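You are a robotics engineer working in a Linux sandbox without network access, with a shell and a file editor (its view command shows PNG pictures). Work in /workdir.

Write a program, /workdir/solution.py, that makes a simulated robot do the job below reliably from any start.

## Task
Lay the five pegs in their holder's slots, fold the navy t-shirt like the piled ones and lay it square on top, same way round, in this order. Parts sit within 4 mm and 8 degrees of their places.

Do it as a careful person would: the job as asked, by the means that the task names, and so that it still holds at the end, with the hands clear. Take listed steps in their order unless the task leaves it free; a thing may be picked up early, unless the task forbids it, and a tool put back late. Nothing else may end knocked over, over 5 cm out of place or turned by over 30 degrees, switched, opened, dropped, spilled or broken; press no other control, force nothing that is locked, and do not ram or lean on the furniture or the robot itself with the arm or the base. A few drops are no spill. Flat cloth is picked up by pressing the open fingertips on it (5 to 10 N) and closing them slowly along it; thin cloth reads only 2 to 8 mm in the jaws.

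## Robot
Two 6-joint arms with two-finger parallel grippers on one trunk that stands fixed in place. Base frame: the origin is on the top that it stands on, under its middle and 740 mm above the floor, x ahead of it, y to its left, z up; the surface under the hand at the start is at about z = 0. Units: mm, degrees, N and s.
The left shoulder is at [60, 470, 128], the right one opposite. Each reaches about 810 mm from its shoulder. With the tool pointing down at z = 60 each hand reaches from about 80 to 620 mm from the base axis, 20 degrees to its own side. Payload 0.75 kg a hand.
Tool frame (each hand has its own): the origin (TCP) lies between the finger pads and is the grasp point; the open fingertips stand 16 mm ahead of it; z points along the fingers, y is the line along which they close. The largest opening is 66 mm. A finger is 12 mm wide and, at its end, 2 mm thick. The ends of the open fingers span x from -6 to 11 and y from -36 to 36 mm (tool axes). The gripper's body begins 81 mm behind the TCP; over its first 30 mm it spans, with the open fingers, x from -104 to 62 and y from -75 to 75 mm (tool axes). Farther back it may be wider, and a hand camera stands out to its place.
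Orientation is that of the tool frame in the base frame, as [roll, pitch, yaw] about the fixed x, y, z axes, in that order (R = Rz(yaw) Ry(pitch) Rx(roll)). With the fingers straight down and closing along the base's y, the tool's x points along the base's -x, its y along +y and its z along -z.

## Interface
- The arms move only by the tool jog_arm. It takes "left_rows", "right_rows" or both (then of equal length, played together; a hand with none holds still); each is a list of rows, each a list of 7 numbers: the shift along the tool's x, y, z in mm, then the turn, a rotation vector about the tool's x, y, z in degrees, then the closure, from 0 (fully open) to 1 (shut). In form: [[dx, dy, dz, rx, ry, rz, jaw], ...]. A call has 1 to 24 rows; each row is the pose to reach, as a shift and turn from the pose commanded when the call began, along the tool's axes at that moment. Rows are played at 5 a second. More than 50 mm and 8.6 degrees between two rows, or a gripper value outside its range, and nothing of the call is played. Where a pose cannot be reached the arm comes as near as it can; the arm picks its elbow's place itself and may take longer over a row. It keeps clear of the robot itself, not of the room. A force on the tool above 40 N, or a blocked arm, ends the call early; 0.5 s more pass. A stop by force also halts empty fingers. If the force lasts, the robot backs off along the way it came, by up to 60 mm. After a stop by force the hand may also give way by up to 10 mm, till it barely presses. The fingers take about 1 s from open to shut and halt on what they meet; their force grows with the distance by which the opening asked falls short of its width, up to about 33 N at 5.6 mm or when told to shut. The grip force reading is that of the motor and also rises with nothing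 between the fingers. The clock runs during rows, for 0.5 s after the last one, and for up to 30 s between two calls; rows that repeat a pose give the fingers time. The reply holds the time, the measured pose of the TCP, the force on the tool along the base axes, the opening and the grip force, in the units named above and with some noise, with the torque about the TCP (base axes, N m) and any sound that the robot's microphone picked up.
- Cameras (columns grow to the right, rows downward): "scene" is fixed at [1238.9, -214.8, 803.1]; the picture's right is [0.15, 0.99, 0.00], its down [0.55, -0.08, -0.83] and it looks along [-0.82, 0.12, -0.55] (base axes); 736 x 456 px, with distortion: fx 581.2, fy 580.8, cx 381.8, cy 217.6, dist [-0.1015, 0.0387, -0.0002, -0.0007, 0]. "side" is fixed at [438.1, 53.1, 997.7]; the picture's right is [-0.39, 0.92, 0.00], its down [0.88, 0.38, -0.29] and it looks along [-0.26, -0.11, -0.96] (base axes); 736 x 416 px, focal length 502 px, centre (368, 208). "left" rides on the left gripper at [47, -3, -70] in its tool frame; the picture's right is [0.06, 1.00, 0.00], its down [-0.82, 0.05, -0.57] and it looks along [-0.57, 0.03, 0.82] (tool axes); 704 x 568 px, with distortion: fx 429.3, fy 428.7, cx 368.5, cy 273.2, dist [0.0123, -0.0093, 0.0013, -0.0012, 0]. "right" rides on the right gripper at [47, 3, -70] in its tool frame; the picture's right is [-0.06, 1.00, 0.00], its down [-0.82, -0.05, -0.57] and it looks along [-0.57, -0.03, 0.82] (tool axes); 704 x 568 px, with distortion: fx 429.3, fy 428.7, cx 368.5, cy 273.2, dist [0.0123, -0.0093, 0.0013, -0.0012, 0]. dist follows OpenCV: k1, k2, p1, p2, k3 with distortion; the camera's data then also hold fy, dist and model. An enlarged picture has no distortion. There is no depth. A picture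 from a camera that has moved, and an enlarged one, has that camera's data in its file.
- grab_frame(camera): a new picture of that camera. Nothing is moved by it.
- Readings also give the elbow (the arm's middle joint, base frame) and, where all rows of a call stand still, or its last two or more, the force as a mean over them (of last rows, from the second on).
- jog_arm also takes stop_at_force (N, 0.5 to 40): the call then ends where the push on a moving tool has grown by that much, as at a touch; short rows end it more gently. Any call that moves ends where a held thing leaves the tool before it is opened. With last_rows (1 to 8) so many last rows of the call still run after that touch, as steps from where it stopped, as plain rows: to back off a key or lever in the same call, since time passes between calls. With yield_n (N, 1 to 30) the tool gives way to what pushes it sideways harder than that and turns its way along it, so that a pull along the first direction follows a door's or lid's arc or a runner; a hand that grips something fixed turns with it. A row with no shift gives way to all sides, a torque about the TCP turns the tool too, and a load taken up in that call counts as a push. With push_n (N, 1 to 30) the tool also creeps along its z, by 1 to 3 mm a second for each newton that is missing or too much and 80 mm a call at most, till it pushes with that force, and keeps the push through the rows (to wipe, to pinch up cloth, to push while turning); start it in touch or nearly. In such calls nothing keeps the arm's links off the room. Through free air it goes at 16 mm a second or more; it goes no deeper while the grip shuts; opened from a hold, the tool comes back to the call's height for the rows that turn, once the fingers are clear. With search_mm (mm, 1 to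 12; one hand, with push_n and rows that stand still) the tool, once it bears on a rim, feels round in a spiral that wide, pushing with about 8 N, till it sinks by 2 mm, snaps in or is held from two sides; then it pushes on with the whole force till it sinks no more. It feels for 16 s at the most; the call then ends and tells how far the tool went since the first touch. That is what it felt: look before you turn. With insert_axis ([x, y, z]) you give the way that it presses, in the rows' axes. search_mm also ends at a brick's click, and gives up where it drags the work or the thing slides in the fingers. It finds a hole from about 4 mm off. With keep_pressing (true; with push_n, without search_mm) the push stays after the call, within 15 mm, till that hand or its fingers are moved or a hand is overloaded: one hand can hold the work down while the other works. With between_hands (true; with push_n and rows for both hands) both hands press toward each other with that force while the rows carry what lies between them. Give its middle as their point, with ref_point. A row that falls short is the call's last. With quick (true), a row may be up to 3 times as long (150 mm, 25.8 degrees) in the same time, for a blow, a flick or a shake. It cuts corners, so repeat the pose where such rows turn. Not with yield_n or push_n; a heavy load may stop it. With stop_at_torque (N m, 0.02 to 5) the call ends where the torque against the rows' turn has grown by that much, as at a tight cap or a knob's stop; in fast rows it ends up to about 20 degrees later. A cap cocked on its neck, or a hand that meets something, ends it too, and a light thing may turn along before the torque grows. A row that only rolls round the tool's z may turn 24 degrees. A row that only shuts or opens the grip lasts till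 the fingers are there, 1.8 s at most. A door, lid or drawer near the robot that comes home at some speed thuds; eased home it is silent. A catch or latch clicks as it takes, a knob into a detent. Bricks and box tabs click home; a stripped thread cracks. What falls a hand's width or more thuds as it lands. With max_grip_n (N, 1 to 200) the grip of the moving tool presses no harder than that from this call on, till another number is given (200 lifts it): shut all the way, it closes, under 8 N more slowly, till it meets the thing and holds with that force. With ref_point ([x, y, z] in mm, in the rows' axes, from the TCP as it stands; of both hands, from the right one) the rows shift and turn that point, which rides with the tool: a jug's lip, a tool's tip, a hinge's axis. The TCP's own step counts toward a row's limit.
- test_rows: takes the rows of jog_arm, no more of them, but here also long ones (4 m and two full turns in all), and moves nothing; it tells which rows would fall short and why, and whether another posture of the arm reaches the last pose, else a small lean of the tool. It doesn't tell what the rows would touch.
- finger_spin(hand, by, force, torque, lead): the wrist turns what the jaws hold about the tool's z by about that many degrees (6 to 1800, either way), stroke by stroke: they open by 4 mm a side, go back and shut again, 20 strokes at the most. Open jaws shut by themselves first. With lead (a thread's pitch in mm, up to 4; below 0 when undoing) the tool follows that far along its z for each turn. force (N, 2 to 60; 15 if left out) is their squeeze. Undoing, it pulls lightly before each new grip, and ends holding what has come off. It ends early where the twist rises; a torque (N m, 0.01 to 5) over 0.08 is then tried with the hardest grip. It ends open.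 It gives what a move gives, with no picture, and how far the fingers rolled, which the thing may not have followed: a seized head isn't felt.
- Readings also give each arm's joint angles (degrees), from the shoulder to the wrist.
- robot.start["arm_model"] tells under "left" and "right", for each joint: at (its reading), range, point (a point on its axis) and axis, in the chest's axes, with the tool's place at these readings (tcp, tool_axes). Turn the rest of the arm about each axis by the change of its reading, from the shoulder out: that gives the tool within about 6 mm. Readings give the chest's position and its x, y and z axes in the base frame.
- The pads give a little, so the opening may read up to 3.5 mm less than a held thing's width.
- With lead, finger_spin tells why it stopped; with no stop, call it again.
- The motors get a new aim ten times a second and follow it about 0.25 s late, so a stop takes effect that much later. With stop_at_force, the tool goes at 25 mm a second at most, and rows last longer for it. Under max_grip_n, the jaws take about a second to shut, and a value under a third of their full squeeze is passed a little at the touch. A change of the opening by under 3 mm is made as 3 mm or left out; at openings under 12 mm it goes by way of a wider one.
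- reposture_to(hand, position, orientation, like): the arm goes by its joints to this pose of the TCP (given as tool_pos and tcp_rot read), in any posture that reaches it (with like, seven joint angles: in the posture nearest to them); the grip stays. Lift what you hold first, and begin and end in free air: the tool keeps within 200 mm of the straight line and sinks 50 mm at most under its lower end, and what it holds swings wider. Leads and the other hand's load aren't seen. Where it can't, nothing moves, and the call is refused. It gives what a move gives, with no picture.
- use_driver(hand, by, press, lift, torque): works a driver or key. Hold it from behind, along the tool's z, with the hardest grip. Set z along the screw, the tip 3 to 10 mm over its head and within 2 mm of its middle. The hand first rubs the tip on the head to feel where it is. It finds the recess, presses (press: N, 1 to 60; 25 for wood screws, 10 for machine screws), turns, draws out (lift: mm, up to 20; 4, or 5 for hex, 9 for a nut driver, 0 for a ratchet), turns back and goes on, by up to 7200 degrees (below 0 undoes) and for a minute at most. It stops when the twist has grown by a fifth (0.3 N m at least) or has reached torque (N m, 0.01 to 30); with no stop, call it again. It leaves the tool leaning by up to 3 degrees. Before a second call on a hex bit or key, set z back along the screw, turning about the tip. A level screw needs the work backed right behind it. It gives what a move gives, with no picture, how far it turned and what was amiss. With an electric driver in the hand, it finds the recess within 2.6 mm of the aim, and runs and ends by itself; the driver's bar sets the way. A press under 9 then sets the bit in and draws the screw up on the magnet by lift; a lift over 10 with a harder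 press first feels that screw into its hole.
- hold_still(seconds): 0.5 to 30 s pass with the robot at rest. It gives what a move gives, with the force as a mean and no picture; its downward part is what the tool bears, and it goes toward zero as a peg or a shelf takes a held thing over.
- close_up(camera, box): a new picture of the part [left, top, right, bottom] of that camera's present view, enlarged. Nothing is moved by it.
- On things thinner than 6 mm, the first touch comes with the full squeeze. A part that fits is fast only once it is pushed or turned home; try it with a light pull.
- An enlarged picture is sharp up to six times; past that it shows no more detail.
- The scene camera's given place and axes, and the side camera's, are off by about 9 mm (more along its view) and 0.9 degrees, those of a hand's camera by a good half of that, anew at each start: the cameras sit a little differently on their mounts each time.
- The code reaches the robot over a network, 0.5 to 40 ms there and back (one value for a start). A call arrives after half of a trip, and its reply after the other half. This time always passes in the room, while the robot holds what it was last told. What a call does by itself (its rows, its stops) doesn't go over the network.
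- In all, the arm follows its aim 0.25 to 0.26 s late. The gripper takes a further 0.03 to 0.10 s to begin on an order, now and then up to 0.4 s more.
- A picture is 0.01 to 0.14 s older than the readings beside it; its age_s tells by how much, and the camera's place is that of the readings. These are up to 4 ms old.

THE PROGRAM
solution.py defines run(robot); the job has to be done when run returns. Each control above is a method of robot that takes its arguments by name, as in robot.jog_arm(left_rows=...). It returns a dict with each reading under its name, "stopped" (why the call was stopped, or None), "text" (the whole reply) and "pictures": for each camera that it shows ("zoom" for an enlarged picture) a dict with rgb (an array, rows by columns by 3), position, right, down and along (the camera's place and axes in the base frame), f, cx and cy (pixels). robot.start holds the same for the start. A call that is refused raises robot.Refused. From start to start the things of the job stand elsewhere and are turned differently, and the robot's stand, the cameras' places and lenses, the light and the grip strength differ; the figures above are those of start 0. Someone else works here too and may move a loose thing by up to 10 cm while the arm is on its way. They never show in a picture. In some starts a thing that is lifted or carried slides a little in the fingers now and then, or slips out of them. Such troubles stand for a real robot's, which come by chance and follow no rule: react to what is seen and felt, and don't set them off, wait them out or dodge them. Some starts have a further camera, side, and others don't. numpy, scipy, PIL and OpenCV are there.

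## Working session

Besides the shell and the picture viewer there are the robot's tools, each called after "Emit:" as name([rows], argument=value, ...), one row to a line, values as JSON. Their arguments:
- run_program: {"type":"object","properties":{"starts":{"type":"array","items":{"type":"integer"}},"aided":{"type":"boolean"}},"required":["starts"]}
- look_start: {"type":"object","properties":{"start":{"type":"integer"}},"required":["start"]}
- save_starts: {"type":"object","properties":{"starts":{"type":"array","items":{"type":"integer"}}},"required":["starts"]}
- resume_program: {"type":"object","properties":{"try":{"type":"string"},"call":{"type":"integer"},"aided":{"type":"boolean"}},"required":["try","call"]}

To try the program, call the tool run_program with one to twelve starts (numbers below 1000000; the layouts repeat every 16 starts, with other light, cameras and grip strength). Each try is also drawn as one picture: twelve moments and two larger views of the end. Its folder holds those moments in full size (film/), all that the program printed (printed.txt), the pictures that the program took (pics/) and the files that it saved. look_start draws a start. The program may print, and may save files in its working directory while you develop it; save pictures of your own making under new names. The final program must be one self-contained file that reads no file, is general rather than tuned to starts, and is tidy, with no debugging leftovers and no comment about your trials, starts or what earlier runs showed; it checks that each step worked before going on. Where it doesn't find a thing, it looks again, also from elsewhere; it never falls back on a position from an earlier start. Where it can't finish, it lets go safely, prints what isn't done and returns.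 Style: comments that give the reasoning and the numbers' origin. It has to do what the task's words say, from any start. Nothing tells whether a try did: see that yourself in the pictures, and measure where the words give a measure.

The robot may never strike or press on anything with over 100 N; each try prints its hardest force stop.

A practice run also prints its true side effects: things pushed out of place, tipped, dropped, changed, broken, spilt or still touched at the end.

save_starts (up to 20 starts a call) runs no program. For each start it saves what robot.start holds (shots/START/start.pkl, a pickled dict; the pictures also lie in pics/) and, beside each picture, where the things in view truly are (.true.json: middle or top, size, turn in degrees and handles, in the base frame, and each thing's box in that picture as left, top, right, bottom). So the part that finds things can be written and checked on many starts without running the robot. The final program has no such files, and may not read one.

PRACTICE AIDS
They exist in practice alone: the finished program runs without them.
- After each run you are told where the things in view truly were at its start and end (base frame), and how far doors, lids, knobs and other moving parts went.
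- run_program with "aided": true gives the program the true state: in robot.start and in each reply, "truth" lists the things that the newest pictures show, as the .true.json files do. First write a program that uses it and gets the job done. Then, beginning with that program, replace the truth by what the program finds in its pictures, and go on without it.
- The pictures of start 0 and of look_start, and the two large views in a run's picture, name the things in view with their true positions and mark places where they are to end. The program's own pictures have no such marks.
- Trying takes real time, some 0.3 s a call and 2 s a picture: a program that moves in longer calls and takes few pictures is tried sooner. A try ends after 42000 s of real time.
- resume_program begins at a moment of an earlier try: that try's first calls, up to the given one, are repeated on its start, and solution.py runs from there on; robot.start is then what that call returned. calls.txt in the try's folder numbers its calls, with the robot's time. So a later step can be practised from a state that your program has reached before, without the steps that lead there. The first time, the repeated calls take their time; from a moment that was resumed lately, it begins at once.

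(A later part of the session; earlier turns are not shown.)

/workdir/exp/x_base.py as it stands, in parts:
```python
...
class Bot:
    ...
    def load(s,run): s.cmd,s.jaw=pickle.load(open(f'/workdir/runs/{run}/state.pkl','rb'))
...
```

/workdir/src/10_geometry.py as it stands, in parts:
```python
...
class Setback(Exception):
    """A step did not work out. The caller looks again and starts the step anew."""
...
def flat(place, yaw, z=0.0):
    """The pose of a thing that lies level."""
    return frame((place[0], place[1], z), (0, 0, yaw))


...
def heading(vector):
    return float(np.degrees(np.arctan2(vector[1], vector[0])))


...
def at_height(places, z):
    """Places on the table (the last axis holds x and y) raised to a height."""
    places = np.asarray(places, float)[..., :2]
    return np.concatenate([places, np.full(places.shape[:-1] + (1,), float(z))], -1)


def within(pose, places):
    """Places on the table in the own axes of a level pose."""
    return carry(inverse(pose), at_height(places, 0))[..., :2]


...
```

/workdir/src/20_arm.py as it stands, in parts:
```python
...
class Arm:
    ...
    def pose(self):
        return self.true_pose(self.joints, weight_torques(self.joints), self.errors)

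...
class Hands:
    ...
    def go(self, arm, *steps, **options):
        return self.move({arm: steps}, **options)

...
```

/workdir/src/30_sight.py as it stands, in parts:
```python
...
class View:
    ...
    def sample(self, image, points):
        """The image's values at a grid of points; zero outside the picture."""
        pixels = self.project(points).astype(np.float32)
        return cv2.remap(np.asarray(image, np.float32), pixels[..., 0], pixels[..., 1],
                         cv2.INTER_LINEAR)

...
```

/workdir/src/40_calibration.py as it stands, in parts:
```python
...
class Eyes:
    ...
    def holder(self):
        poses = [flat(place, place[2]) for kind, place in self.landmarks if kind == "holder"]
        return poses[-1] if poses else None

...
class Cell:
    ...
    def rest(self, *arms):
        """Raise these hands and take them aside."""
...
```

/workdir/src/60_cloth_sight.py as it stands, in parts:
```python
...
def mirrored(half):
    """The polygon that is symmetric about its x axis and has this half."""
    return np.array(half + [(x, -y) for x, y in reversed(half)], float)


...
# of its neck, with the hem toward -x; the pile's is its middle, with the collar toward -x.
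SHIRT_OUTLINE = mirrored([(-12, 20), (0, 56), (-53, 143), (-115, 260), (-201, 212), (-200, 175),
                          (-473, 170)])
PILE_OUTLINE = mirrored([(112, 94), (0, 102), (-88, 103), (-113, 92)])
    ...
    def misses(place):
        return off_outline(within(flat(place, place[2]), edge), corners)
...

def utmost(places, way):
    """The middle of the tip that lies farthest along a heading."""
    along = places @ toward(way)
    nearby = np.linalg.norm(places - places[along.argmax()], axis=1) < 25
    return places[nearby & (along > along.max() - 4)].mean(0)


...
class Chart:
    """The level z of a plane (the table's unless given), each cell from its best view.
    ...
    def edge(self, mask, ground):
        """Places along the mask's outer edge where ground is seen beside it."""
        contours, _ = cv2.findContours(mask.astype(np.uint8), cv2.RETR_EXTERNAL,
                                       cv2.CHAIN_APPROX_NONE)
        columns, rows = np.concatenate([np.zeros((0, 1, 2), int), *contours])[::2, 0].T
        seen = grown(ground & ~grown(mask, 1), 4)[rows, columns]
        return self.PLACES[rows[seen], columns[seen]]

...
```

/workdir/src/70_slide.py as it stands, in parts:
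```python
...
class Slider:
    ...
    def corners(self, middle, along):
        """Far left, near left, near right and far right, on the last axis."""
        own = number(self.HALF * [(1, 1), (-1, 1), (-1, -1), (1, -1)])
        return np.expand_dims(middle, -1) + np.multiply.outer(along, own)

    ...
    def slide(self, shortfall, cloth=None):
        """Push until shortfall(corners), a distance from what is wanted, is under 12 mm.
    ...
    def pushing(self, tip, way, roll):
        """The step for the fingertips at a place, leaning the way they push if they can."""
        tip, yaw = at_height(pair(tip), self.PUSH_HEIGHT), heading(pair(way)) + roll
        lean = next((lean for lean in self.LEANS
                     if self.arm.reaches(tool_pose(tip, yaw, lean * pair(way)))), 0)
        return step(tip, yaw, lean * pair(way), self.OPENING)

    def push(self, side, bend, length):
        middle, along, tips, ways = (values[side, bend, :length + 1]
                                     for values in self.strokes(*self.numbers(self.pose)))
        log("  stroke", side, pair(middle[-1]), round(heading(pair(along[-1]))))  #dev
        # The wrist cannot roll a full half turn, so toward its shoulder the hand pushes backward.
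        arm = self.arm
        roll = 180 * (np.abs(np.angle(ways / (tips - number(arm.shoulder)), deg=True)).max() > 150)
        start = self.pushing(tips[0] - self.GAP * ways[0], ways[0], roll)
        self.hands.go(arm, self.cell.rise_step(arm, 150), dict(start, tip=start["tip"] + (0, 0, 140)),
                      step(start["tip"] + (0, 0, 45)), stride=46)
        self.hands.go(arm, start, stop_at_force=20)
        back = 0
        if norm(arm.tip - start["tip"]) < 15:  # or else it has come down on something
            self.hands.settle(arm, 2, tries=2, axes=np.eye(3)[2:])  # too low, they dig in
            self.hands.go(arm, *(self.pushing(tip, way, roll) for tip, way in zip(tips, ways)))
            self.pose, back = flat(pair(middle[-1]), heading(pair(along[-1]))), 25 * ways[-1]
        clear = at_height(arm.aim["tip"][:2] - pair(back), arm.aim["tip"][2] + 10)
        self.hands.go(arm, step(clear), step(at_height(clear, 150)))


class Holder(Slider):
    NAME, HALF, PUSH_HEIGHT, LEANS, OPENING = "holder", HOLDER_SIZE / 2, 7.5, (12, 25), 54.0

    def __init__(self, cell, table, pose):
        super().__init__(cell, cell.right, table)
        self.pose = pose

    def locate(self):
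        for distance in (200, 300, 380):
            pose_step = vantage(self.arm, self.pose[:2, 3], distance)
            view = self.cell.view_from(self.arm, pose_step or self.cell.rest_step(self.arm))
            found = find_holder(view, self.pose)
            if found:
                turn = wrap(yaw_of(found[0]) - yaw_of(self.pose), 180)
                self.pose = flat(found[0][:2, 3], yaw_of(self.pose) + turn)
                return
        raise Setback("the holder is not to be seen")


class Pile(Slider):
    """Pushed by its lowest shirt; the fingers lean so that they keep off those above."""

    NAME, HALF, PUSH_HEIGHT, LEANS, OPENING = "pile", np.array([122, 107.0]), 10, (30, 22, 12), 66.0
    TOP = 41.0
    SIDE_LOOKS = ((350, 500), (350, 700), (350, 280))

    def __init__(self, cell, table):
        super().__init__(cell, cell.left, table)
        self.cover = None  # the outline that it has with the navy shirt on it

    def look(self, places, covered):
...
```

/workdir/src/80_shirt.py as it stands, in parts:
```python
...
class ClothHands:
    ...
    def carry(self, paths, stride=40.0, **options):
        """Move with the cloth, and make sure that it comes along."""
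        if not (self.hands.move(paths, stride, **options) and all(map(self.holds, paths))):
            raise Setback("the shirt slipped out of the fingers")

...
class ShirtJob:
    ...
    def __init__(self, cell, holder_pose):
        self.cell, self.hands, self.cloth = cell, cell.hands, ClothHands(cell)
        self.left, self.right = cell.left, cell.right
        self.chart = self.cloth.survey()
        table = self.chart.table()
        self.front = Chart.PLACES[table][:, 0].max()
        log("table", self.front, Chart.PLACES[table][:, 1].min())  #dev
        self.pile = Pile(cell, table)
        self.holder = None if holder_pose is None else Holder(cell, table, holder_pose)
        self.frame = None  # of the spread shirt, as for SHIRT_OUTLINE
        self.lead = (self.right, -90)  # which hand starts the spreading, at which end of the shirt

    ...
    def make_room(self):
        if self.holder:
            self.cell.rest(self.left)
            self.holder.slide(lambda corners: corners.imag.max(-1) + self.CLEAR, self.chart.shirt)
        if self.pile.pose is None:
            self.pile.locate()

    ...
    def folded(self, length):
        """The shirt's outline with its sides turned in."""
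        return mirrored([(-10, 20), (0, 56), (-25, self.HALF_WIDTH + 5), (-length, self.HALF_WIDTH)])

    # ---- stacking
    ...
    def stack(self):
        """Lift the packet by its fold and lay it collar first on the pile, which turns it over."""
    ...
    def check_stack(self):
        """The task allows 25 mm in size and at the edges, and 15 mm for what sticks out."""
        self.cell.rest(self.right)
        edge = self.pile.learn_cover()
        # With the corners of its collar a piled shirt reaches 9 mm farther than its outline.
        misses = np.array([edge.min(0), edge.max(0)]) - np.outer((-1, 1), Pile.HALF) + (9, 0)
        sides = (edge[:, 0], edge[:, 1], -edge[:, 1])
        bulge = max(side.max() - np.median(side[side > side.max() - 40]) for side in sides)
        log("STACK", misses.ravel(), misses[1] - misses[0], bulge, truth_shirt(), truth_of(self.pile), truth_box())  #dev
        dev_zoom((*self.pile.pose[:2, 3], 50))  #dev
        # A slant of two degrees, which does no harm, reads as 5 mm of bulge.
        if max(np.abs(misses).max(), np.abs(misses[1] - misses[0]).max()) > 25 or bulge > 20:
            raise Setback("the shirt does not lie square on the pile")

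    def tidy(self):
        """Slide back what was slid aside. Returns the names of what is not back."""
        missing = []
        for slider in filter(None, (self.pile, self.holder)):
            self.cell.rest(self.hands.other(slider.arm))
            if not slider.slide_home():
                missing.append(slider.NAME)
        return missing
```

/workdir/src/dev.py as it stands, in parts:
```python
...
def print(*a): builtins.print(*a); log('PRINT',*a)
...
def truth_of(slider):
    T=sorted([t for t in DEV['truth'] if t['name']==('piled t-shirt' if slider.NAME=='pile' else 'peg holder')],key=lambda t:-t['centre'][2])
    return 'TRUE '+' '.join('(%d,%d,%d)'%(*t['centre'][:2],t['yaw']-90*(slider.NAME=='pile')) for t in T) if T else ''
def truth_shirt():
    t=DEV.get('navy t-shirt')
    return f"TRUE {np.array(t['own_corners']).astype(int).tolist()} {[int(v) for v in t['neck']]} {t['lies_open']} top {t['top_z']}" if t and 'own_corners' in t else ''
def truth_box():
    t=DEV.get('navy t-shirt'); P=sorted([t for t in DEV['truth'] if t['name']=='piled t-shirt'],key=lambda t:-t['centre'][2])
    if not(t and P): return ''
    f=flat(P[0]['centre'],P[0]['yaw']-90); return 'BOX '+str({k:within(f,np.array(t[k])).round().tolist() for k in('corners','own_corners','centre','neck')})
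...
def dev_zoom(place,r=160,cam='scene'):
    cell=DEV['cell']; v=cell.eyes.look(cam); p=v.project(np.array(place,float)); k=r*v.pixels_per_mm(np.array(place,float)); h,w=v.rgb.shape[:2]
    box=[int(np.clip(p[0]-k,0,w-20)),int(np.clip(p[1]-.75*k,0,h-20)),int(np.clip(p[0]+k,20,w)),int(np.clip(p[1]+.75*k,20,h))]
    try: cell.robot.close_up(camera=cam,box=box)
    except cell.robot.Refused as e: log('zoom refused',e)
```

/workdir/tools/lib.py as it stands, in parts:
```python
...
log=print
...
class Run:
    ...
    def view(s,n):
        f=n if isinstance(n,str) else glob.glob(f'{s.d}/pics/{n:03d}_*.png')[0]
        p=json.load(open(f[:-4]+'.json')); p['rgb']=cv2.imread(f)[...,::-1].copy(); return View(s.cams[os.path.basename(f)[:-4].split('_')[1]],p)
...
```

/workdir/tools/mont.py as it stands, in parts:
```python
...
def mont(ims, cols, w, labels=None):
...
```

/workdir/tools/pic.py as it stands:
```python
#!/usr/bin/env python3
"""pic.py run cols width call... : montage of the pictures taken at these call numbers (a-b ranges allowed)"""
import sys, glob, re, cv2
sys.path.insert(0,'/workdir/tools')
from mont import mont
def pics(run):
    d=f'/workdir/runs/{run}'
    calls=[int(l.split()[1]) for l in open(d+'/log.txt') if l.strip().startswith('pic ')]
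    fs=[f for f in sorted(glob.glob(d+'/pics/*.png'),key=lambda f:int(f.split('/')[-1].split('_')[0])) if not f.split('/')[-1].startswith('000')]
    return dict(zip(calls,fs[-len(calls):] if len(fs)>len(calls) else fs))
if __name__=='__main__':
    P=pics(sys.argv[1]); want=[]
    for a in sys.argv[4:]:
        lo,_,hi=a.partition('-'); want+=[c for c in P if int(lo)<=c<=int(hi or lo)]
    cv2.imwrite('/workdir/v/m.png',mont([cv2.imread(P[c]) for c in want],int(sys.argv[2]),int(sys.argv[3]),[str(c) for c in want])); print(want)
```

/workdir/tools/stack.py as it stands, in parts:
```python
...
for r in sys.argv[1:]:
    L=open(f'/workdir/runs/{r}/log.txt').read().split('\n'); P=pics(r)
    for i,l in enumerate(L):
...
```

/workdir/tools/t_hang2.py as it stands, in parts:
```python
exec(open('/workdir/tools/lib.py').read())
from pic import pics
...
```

View /workdir/v/m.png

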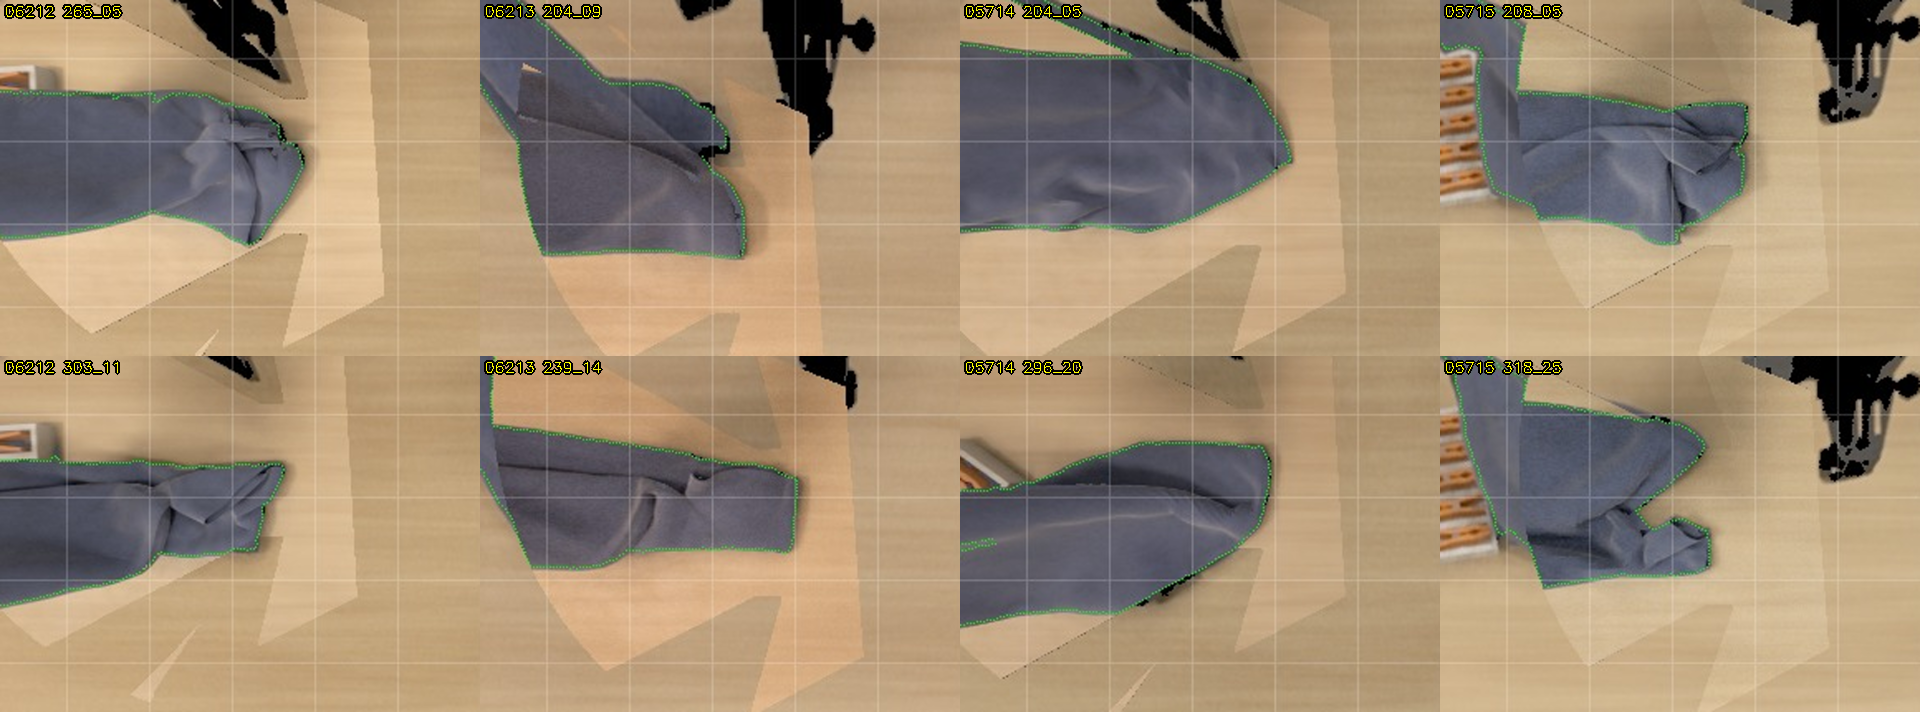

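```bash
cd /workdir && python3 - <<'E'
p='src/70_slide.py'; s=open(p).read()
s=s.replace('''            self.hands.go(arm, *(self.pushing(tip, way, roll) for tip, way in zip(tips, ways)))
''','''            self.hands.go(arm, *(self.pushing(tip, way, roll) for tip, way in zip(tips, ways)),
                          stop_at_force=25)
''')
s=s.replace('HOLDER_SIZE / 2, 7.5, (12, 25), 54.0','HOLDER_SIZE / 2, 8.5, (12, 25), 54.0')
s=s.replace('np.array([122, 107.0]), 10, (30, 22, 12), 66.0','np.array([122, 107.0]), 11, (30, 22, 12), 66.0')
open(p,'w').write(s)

p='src/60_cloth_sight.py'; s=open(p).read()
s=s.replace('''(-115, 260), (-201, 212), (-200, 175),
                          (-473, 170)])''','''(-115, 260), (-201, 212), (-200, 176),
                          (-473, 175)])''')
s=s.replace('''def utmost(places, way):''','''def bulge(edge, way):
    """How far an outline sticks out beyond the straight line of its side toward a heading."""
    out, along = within(flat((0, 0), way), edge).T
    side = (out > out.max() - 40) & (np.abs(along - along.mean()) < 75)  # without its corners
    if side.sum() < 10:
        return np.inf
    return (out - np.polyval(np.polyfit(along[side], out[side], 1), along)).max()


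def utmost(places, way):''')
open(p,'w').write(s)

p='src/80_shirt.py'; s=open(p).read()
a=s.index("        sides = (edge[:, 0], edge[:, 1], -edge[:, 1])"); b=s.index('            raise Setback("the shirt does not lie square on the pile")')
s=s[:a]+'''        sticks_out = max(bulge(edge, way) for way in (0, 90, -90))
        log("STACK", misses.ravel(), misses[1] - misses[0], sticks_out, truth_shirt(), truth_of(self.pile), truth_box())  #dev
        dev_zoom((*self.pile.pose[:2, 3], 50))  #dev
        if max(np.abs(misses).max(), np.abs(misses[1] - misses[0]).max()) > 25 or sticks_out > 15:
'''+s[b:]
s=s.replace('''        """The shirt's outline with its sides turned in."""
        return mirrored([(-10, 20), (0, 56), (-25, self.HALF_WIDTH + 5), (-length, self.HALF_WIDTH)])
''','''        """The shirt's outline with its sides turned in; it tapers a little toward the hem."""
        width = self.HALF_WIDTH + 6
        return mirrored([(-10, 20), (0, 56), (-25, width), (-length, width - length / 25)])
''')
s=s.replace("        self.holder = None if holder_pose is None else Holder(cell, table, holder_pose)\n","        self.holder = Holder(cell, table, holder_pose)\n")
s=s.replace('''        if self.holder:
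            self.cell.rest(self.left)
            self.holder.slide(lambda corners: corners.imag.max(-1) + self.CLEAR, self.chart.shirt)
''','''        self.cell.rest(self.left)
        self.holder.slide(lambda corners: corners.imag.max(-1) + self.CLEAR, self.chart.shirt)
''')
s=s.replace("for slider in filter(None, (self.pile, self.holder)):","for slider in (self.pile, self.holder):")
open(p,'w').write(s)
E
python3 tools/build.py && python3 tools/lint.py; cat tools/lib.py; cat > tools/t_bulge.py <<'E'
exec(open('/workdir/tools/lib.py').read())
from pic import pics
for r in sys.argv[1:]:
    L=open(f'/workdir/runs/{r}/log.txt').read().split('\n'); P=pics(r)
    i=[k for k,l in enumerate(L) if l.startswith('STACK')][0]; cs=[int(x.split()[1]) for x in L[:i] if x.startswith('    pic')][-2:]
    st=sorted(glob.glob(f'/workdir/runs/{r}/stack*.pkl'))[-1]; R=Run(r,os.path.basename(st)[:-4]); pose=pickle.load(open(st,'rb'))['more']['pile']['pose']
    ch=Chart([R.view(P[c]) for c in cs],62); e=within(pose,ch.edge(ch.shirt,ch.known)); print(r,[round(bulge(e,w),1) for w in (0,90,-90)],e.min(0),e.max(0))
E
python3 tools/t_bulge.py 057_start14 062_start12 062_start13 055_start4
```

```text
2400 lines
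import sys, glob, pickle, json, time, os
sys.path.insert(0,'/workdir/tools')
from mont import mont
exec(''.join(open(f).read() for f in sorted(glob.glob('/workdir/src/[0-8]*.py'))))
np.set_printoptions(precision=1,suppress=True,linewidth=200)
log=print
_d=open('/workdir/src/dev.py').read(); exec(_d[_d.index('def chart_picture'):_d.index('def log_chart')])
def log_chart(*a): pass
class Run:
    def __init__(s,d,state='state'):
        s.d=f'/workdir/runs/{d}'; s.st=pickle.load(open(f'{s.d}/{state}.pkl' if '/' not in state else f'/workdir/runs/{state}.pkl','rb')); start=pickle.load(open('/workdir/shots/0/start.pkl','rb')); s.cams={}
        for n,c in s.st['cams'].items():
            arm=None
            if n!='scene': arm=Arm(n,start); arm.__dict__.update(s.st['arms'][n])
            cam=s.cams[n]=Camera(n,arm); cam.errors[:]=c['errors']; cam.wood_samples=c['wood_samples']; cam.fingers=c['fingers']
    def files(s,cam=''): return sorted(glob.glob(f'{s.d}/pics/*{cam}.png'))
    def view(s,n):
        f=n if isinstance(n,str) else glob.glob(f'{s.d}/pics/{n:03d}_*.png')[0]
        p=json.load(open(f[:-4]+'.json')); p['rgb']=cv2.imread(f)[...,::-1].copy(); return View(s.cams[os.path.basename(f)[:-4].split('_')[1]],p)
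def rectify(v,pose,z,half=(60,100),res=6):
    g=np.stack(np.meshgrid(np.arange(-half[1],half[1],1/res),np.arange(-half[0],half[0],1/res)),-1)[...,::-1]
    return v.sample(v.rgb[...,::-1],carry(pose,at_height(g,z))).clip(0,255).astype('u1')
057_start14 [np.float64(4.5), np.float64(3.6), np.float64(12.1)] [-142.2 -111.9] [116.2 100.2]
062_start12 [np.float64(7.0), np.float64(3.6), np.float64(14.3)] [-130.1 -113.6] [120. 110.]
062_start13 [np.float64(4.3), np.float64(5.6), np.float64(7.4)] [-131.7 -105.3] [118.3 110.7]Traceback (most recent call last):
  File "/workdir/tools/t_bulge.py", line 5, in <module>
    i=[k for k,l in enumerate(L) if l.startswith('STACK')][0]; cs=[int(x.split()[1]) for x in L[:i] if x.startswith('    pic')][-2:]
      ~~~~~~~~~~~~~~~~~~~~~~~~~~~~~~~~~~~~~~~~~~~~~~~~~~~~^^^
IndexError: list index out of range
```

```bash
cd /workdir && cat > tools/t_bulge.py <<'E'
exec(open('/workdir/tools/lib.py').read())
from pic import pics
ims=[]
for r in sys.argv[1:]:
    L=open(f'/workdir/runs/{r}/log.txt').read().split('\n'); P=pics(r)
    i=[k for k,l in enumerate(L) if l.startswith('STACK')][-1]; cs=[int(x.split()[1]) for x in L[:i] if x.startswith('    pic')][-2:]
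    st=sorted(glob.glob(f'/workdir/runs/{r}/stack*.pkl'))[-1]; R=Run(r,os.path.basename(st)[:-4]); pose=pickle.load(open(st,'rb'))['more']['pile']['pose']
    V=[R.view(P[c]) for c in cs]; ch=Chart(V,62); e=within(pose,ch.edge(ch.shirt,ch.known)); print(r,[float(round(bulge(e,w),1)) for w in (0,90,-90)],e.min(0),e.max(0))
    g=np.stack(np.meshgrid(np.arange(-160,160,.5),np.arange(-160,160,.5),indexing='ij'),-1)
    im=V[0].sample(V[0].rgb[...,::-1],carry(pose,at_height(g,62))).clip(0,255); im=(255*(im/255)**.6).astype('u1').copy()
    for p in e: cv2.circle(im,(int(2*p[1]+320),int(2*p[0]+320)),1,(0,255,0),-1)
    cv2.polylines(im,[(PILE_OUTLINE[:,::-1]*2+320).astype(np.int32)],True,(255,255,255),1); ims.append(im)
cv2.imwrite('/workdir/v/m.png',mont(ims,min(4,len(ims)),640 if len(ims)<4 else 480,sys.argv[1:]))
E
python3 tools/t_bulge.py 057_start14 062_start12 062_start13
```

```text
057_start14 [4.5, 3.6, 12.1] [-142.2 -111.9] [116.2 100.2]
062_start12 [7.0, 3.6, 14.3] [-130.1 -113.6] [120. 110.]
062_start13 [4.3, 5.6, 7.4] [-131.7 -105.3] [118.3 110.7]
```

View /workdir/v/m.png

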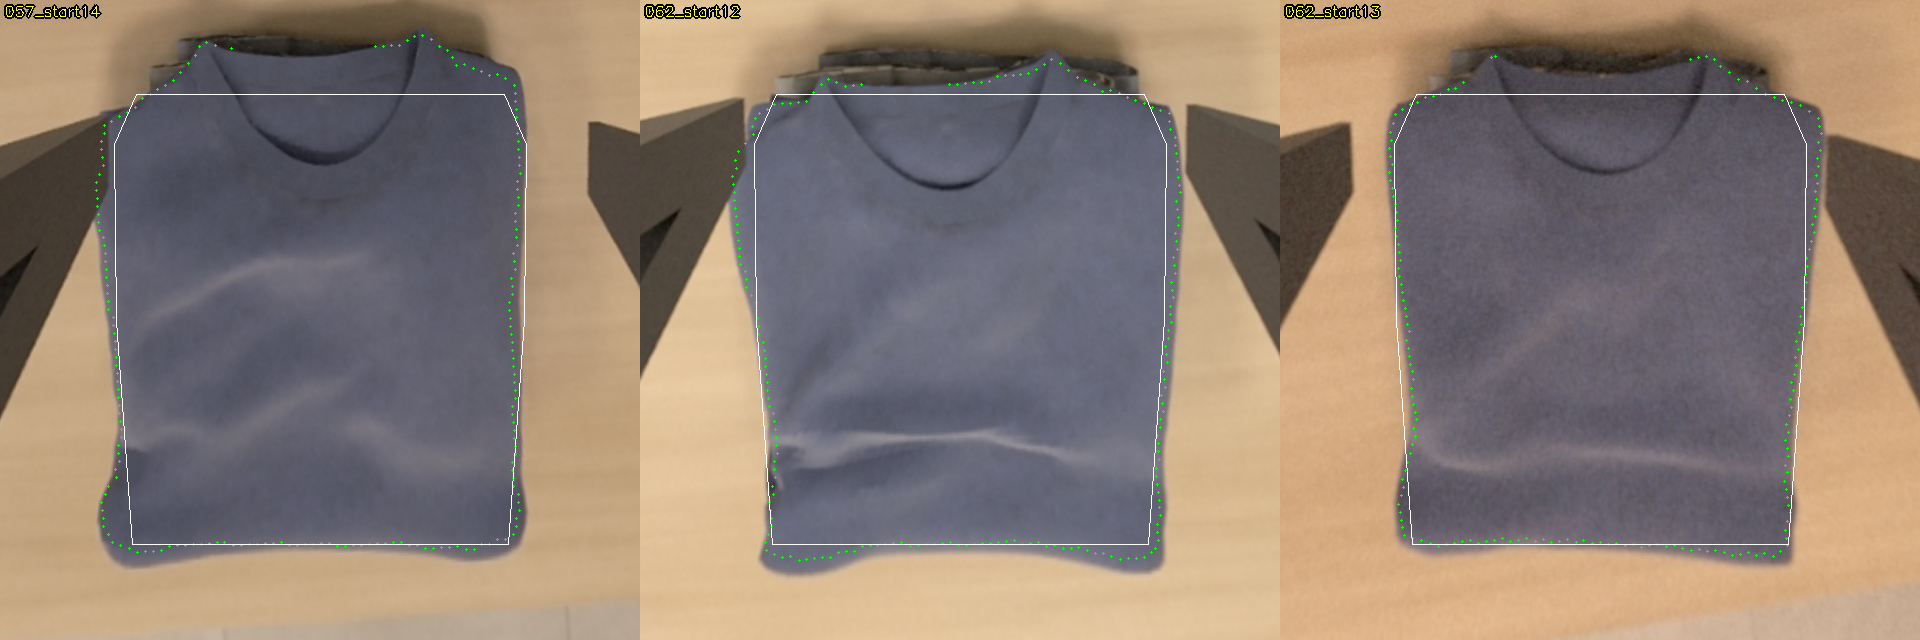

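```bash
cd /workdir && wc -l src/*.py solution.py && grep -n "bulge" -r src tools | head -20
```

```text
    89 src/10_geometry.py
   297 src/20_arm.py
   373 src/30_sight.py
   241 src/40_calibration.py
   364 src/50_pegs.py
   158 src/60_cloth_sight.py
   219 src/70_slide.py
   521 src/80_shirt.py
    26 src/90_run.py
   110 src/dev.py
  2400 solution.py
  4798 total
src/60_cloth_sight.py:33:def bulge(edge, way):
src/80_shirt.py:506:        sticks_out = max(bulge(edge, way) for way in (0, 90, -90))
tools/t_bulge.py:8:    V=[R.view(P[c]) for c in cs]; ch=Chart(V,62); e=within(pose,ch.edge(ch.shirt,ch.known)); print(r,[float(round(bulge(e,w),1)) for w in (0,90,-90)],e.min(0),e.max(0))
```

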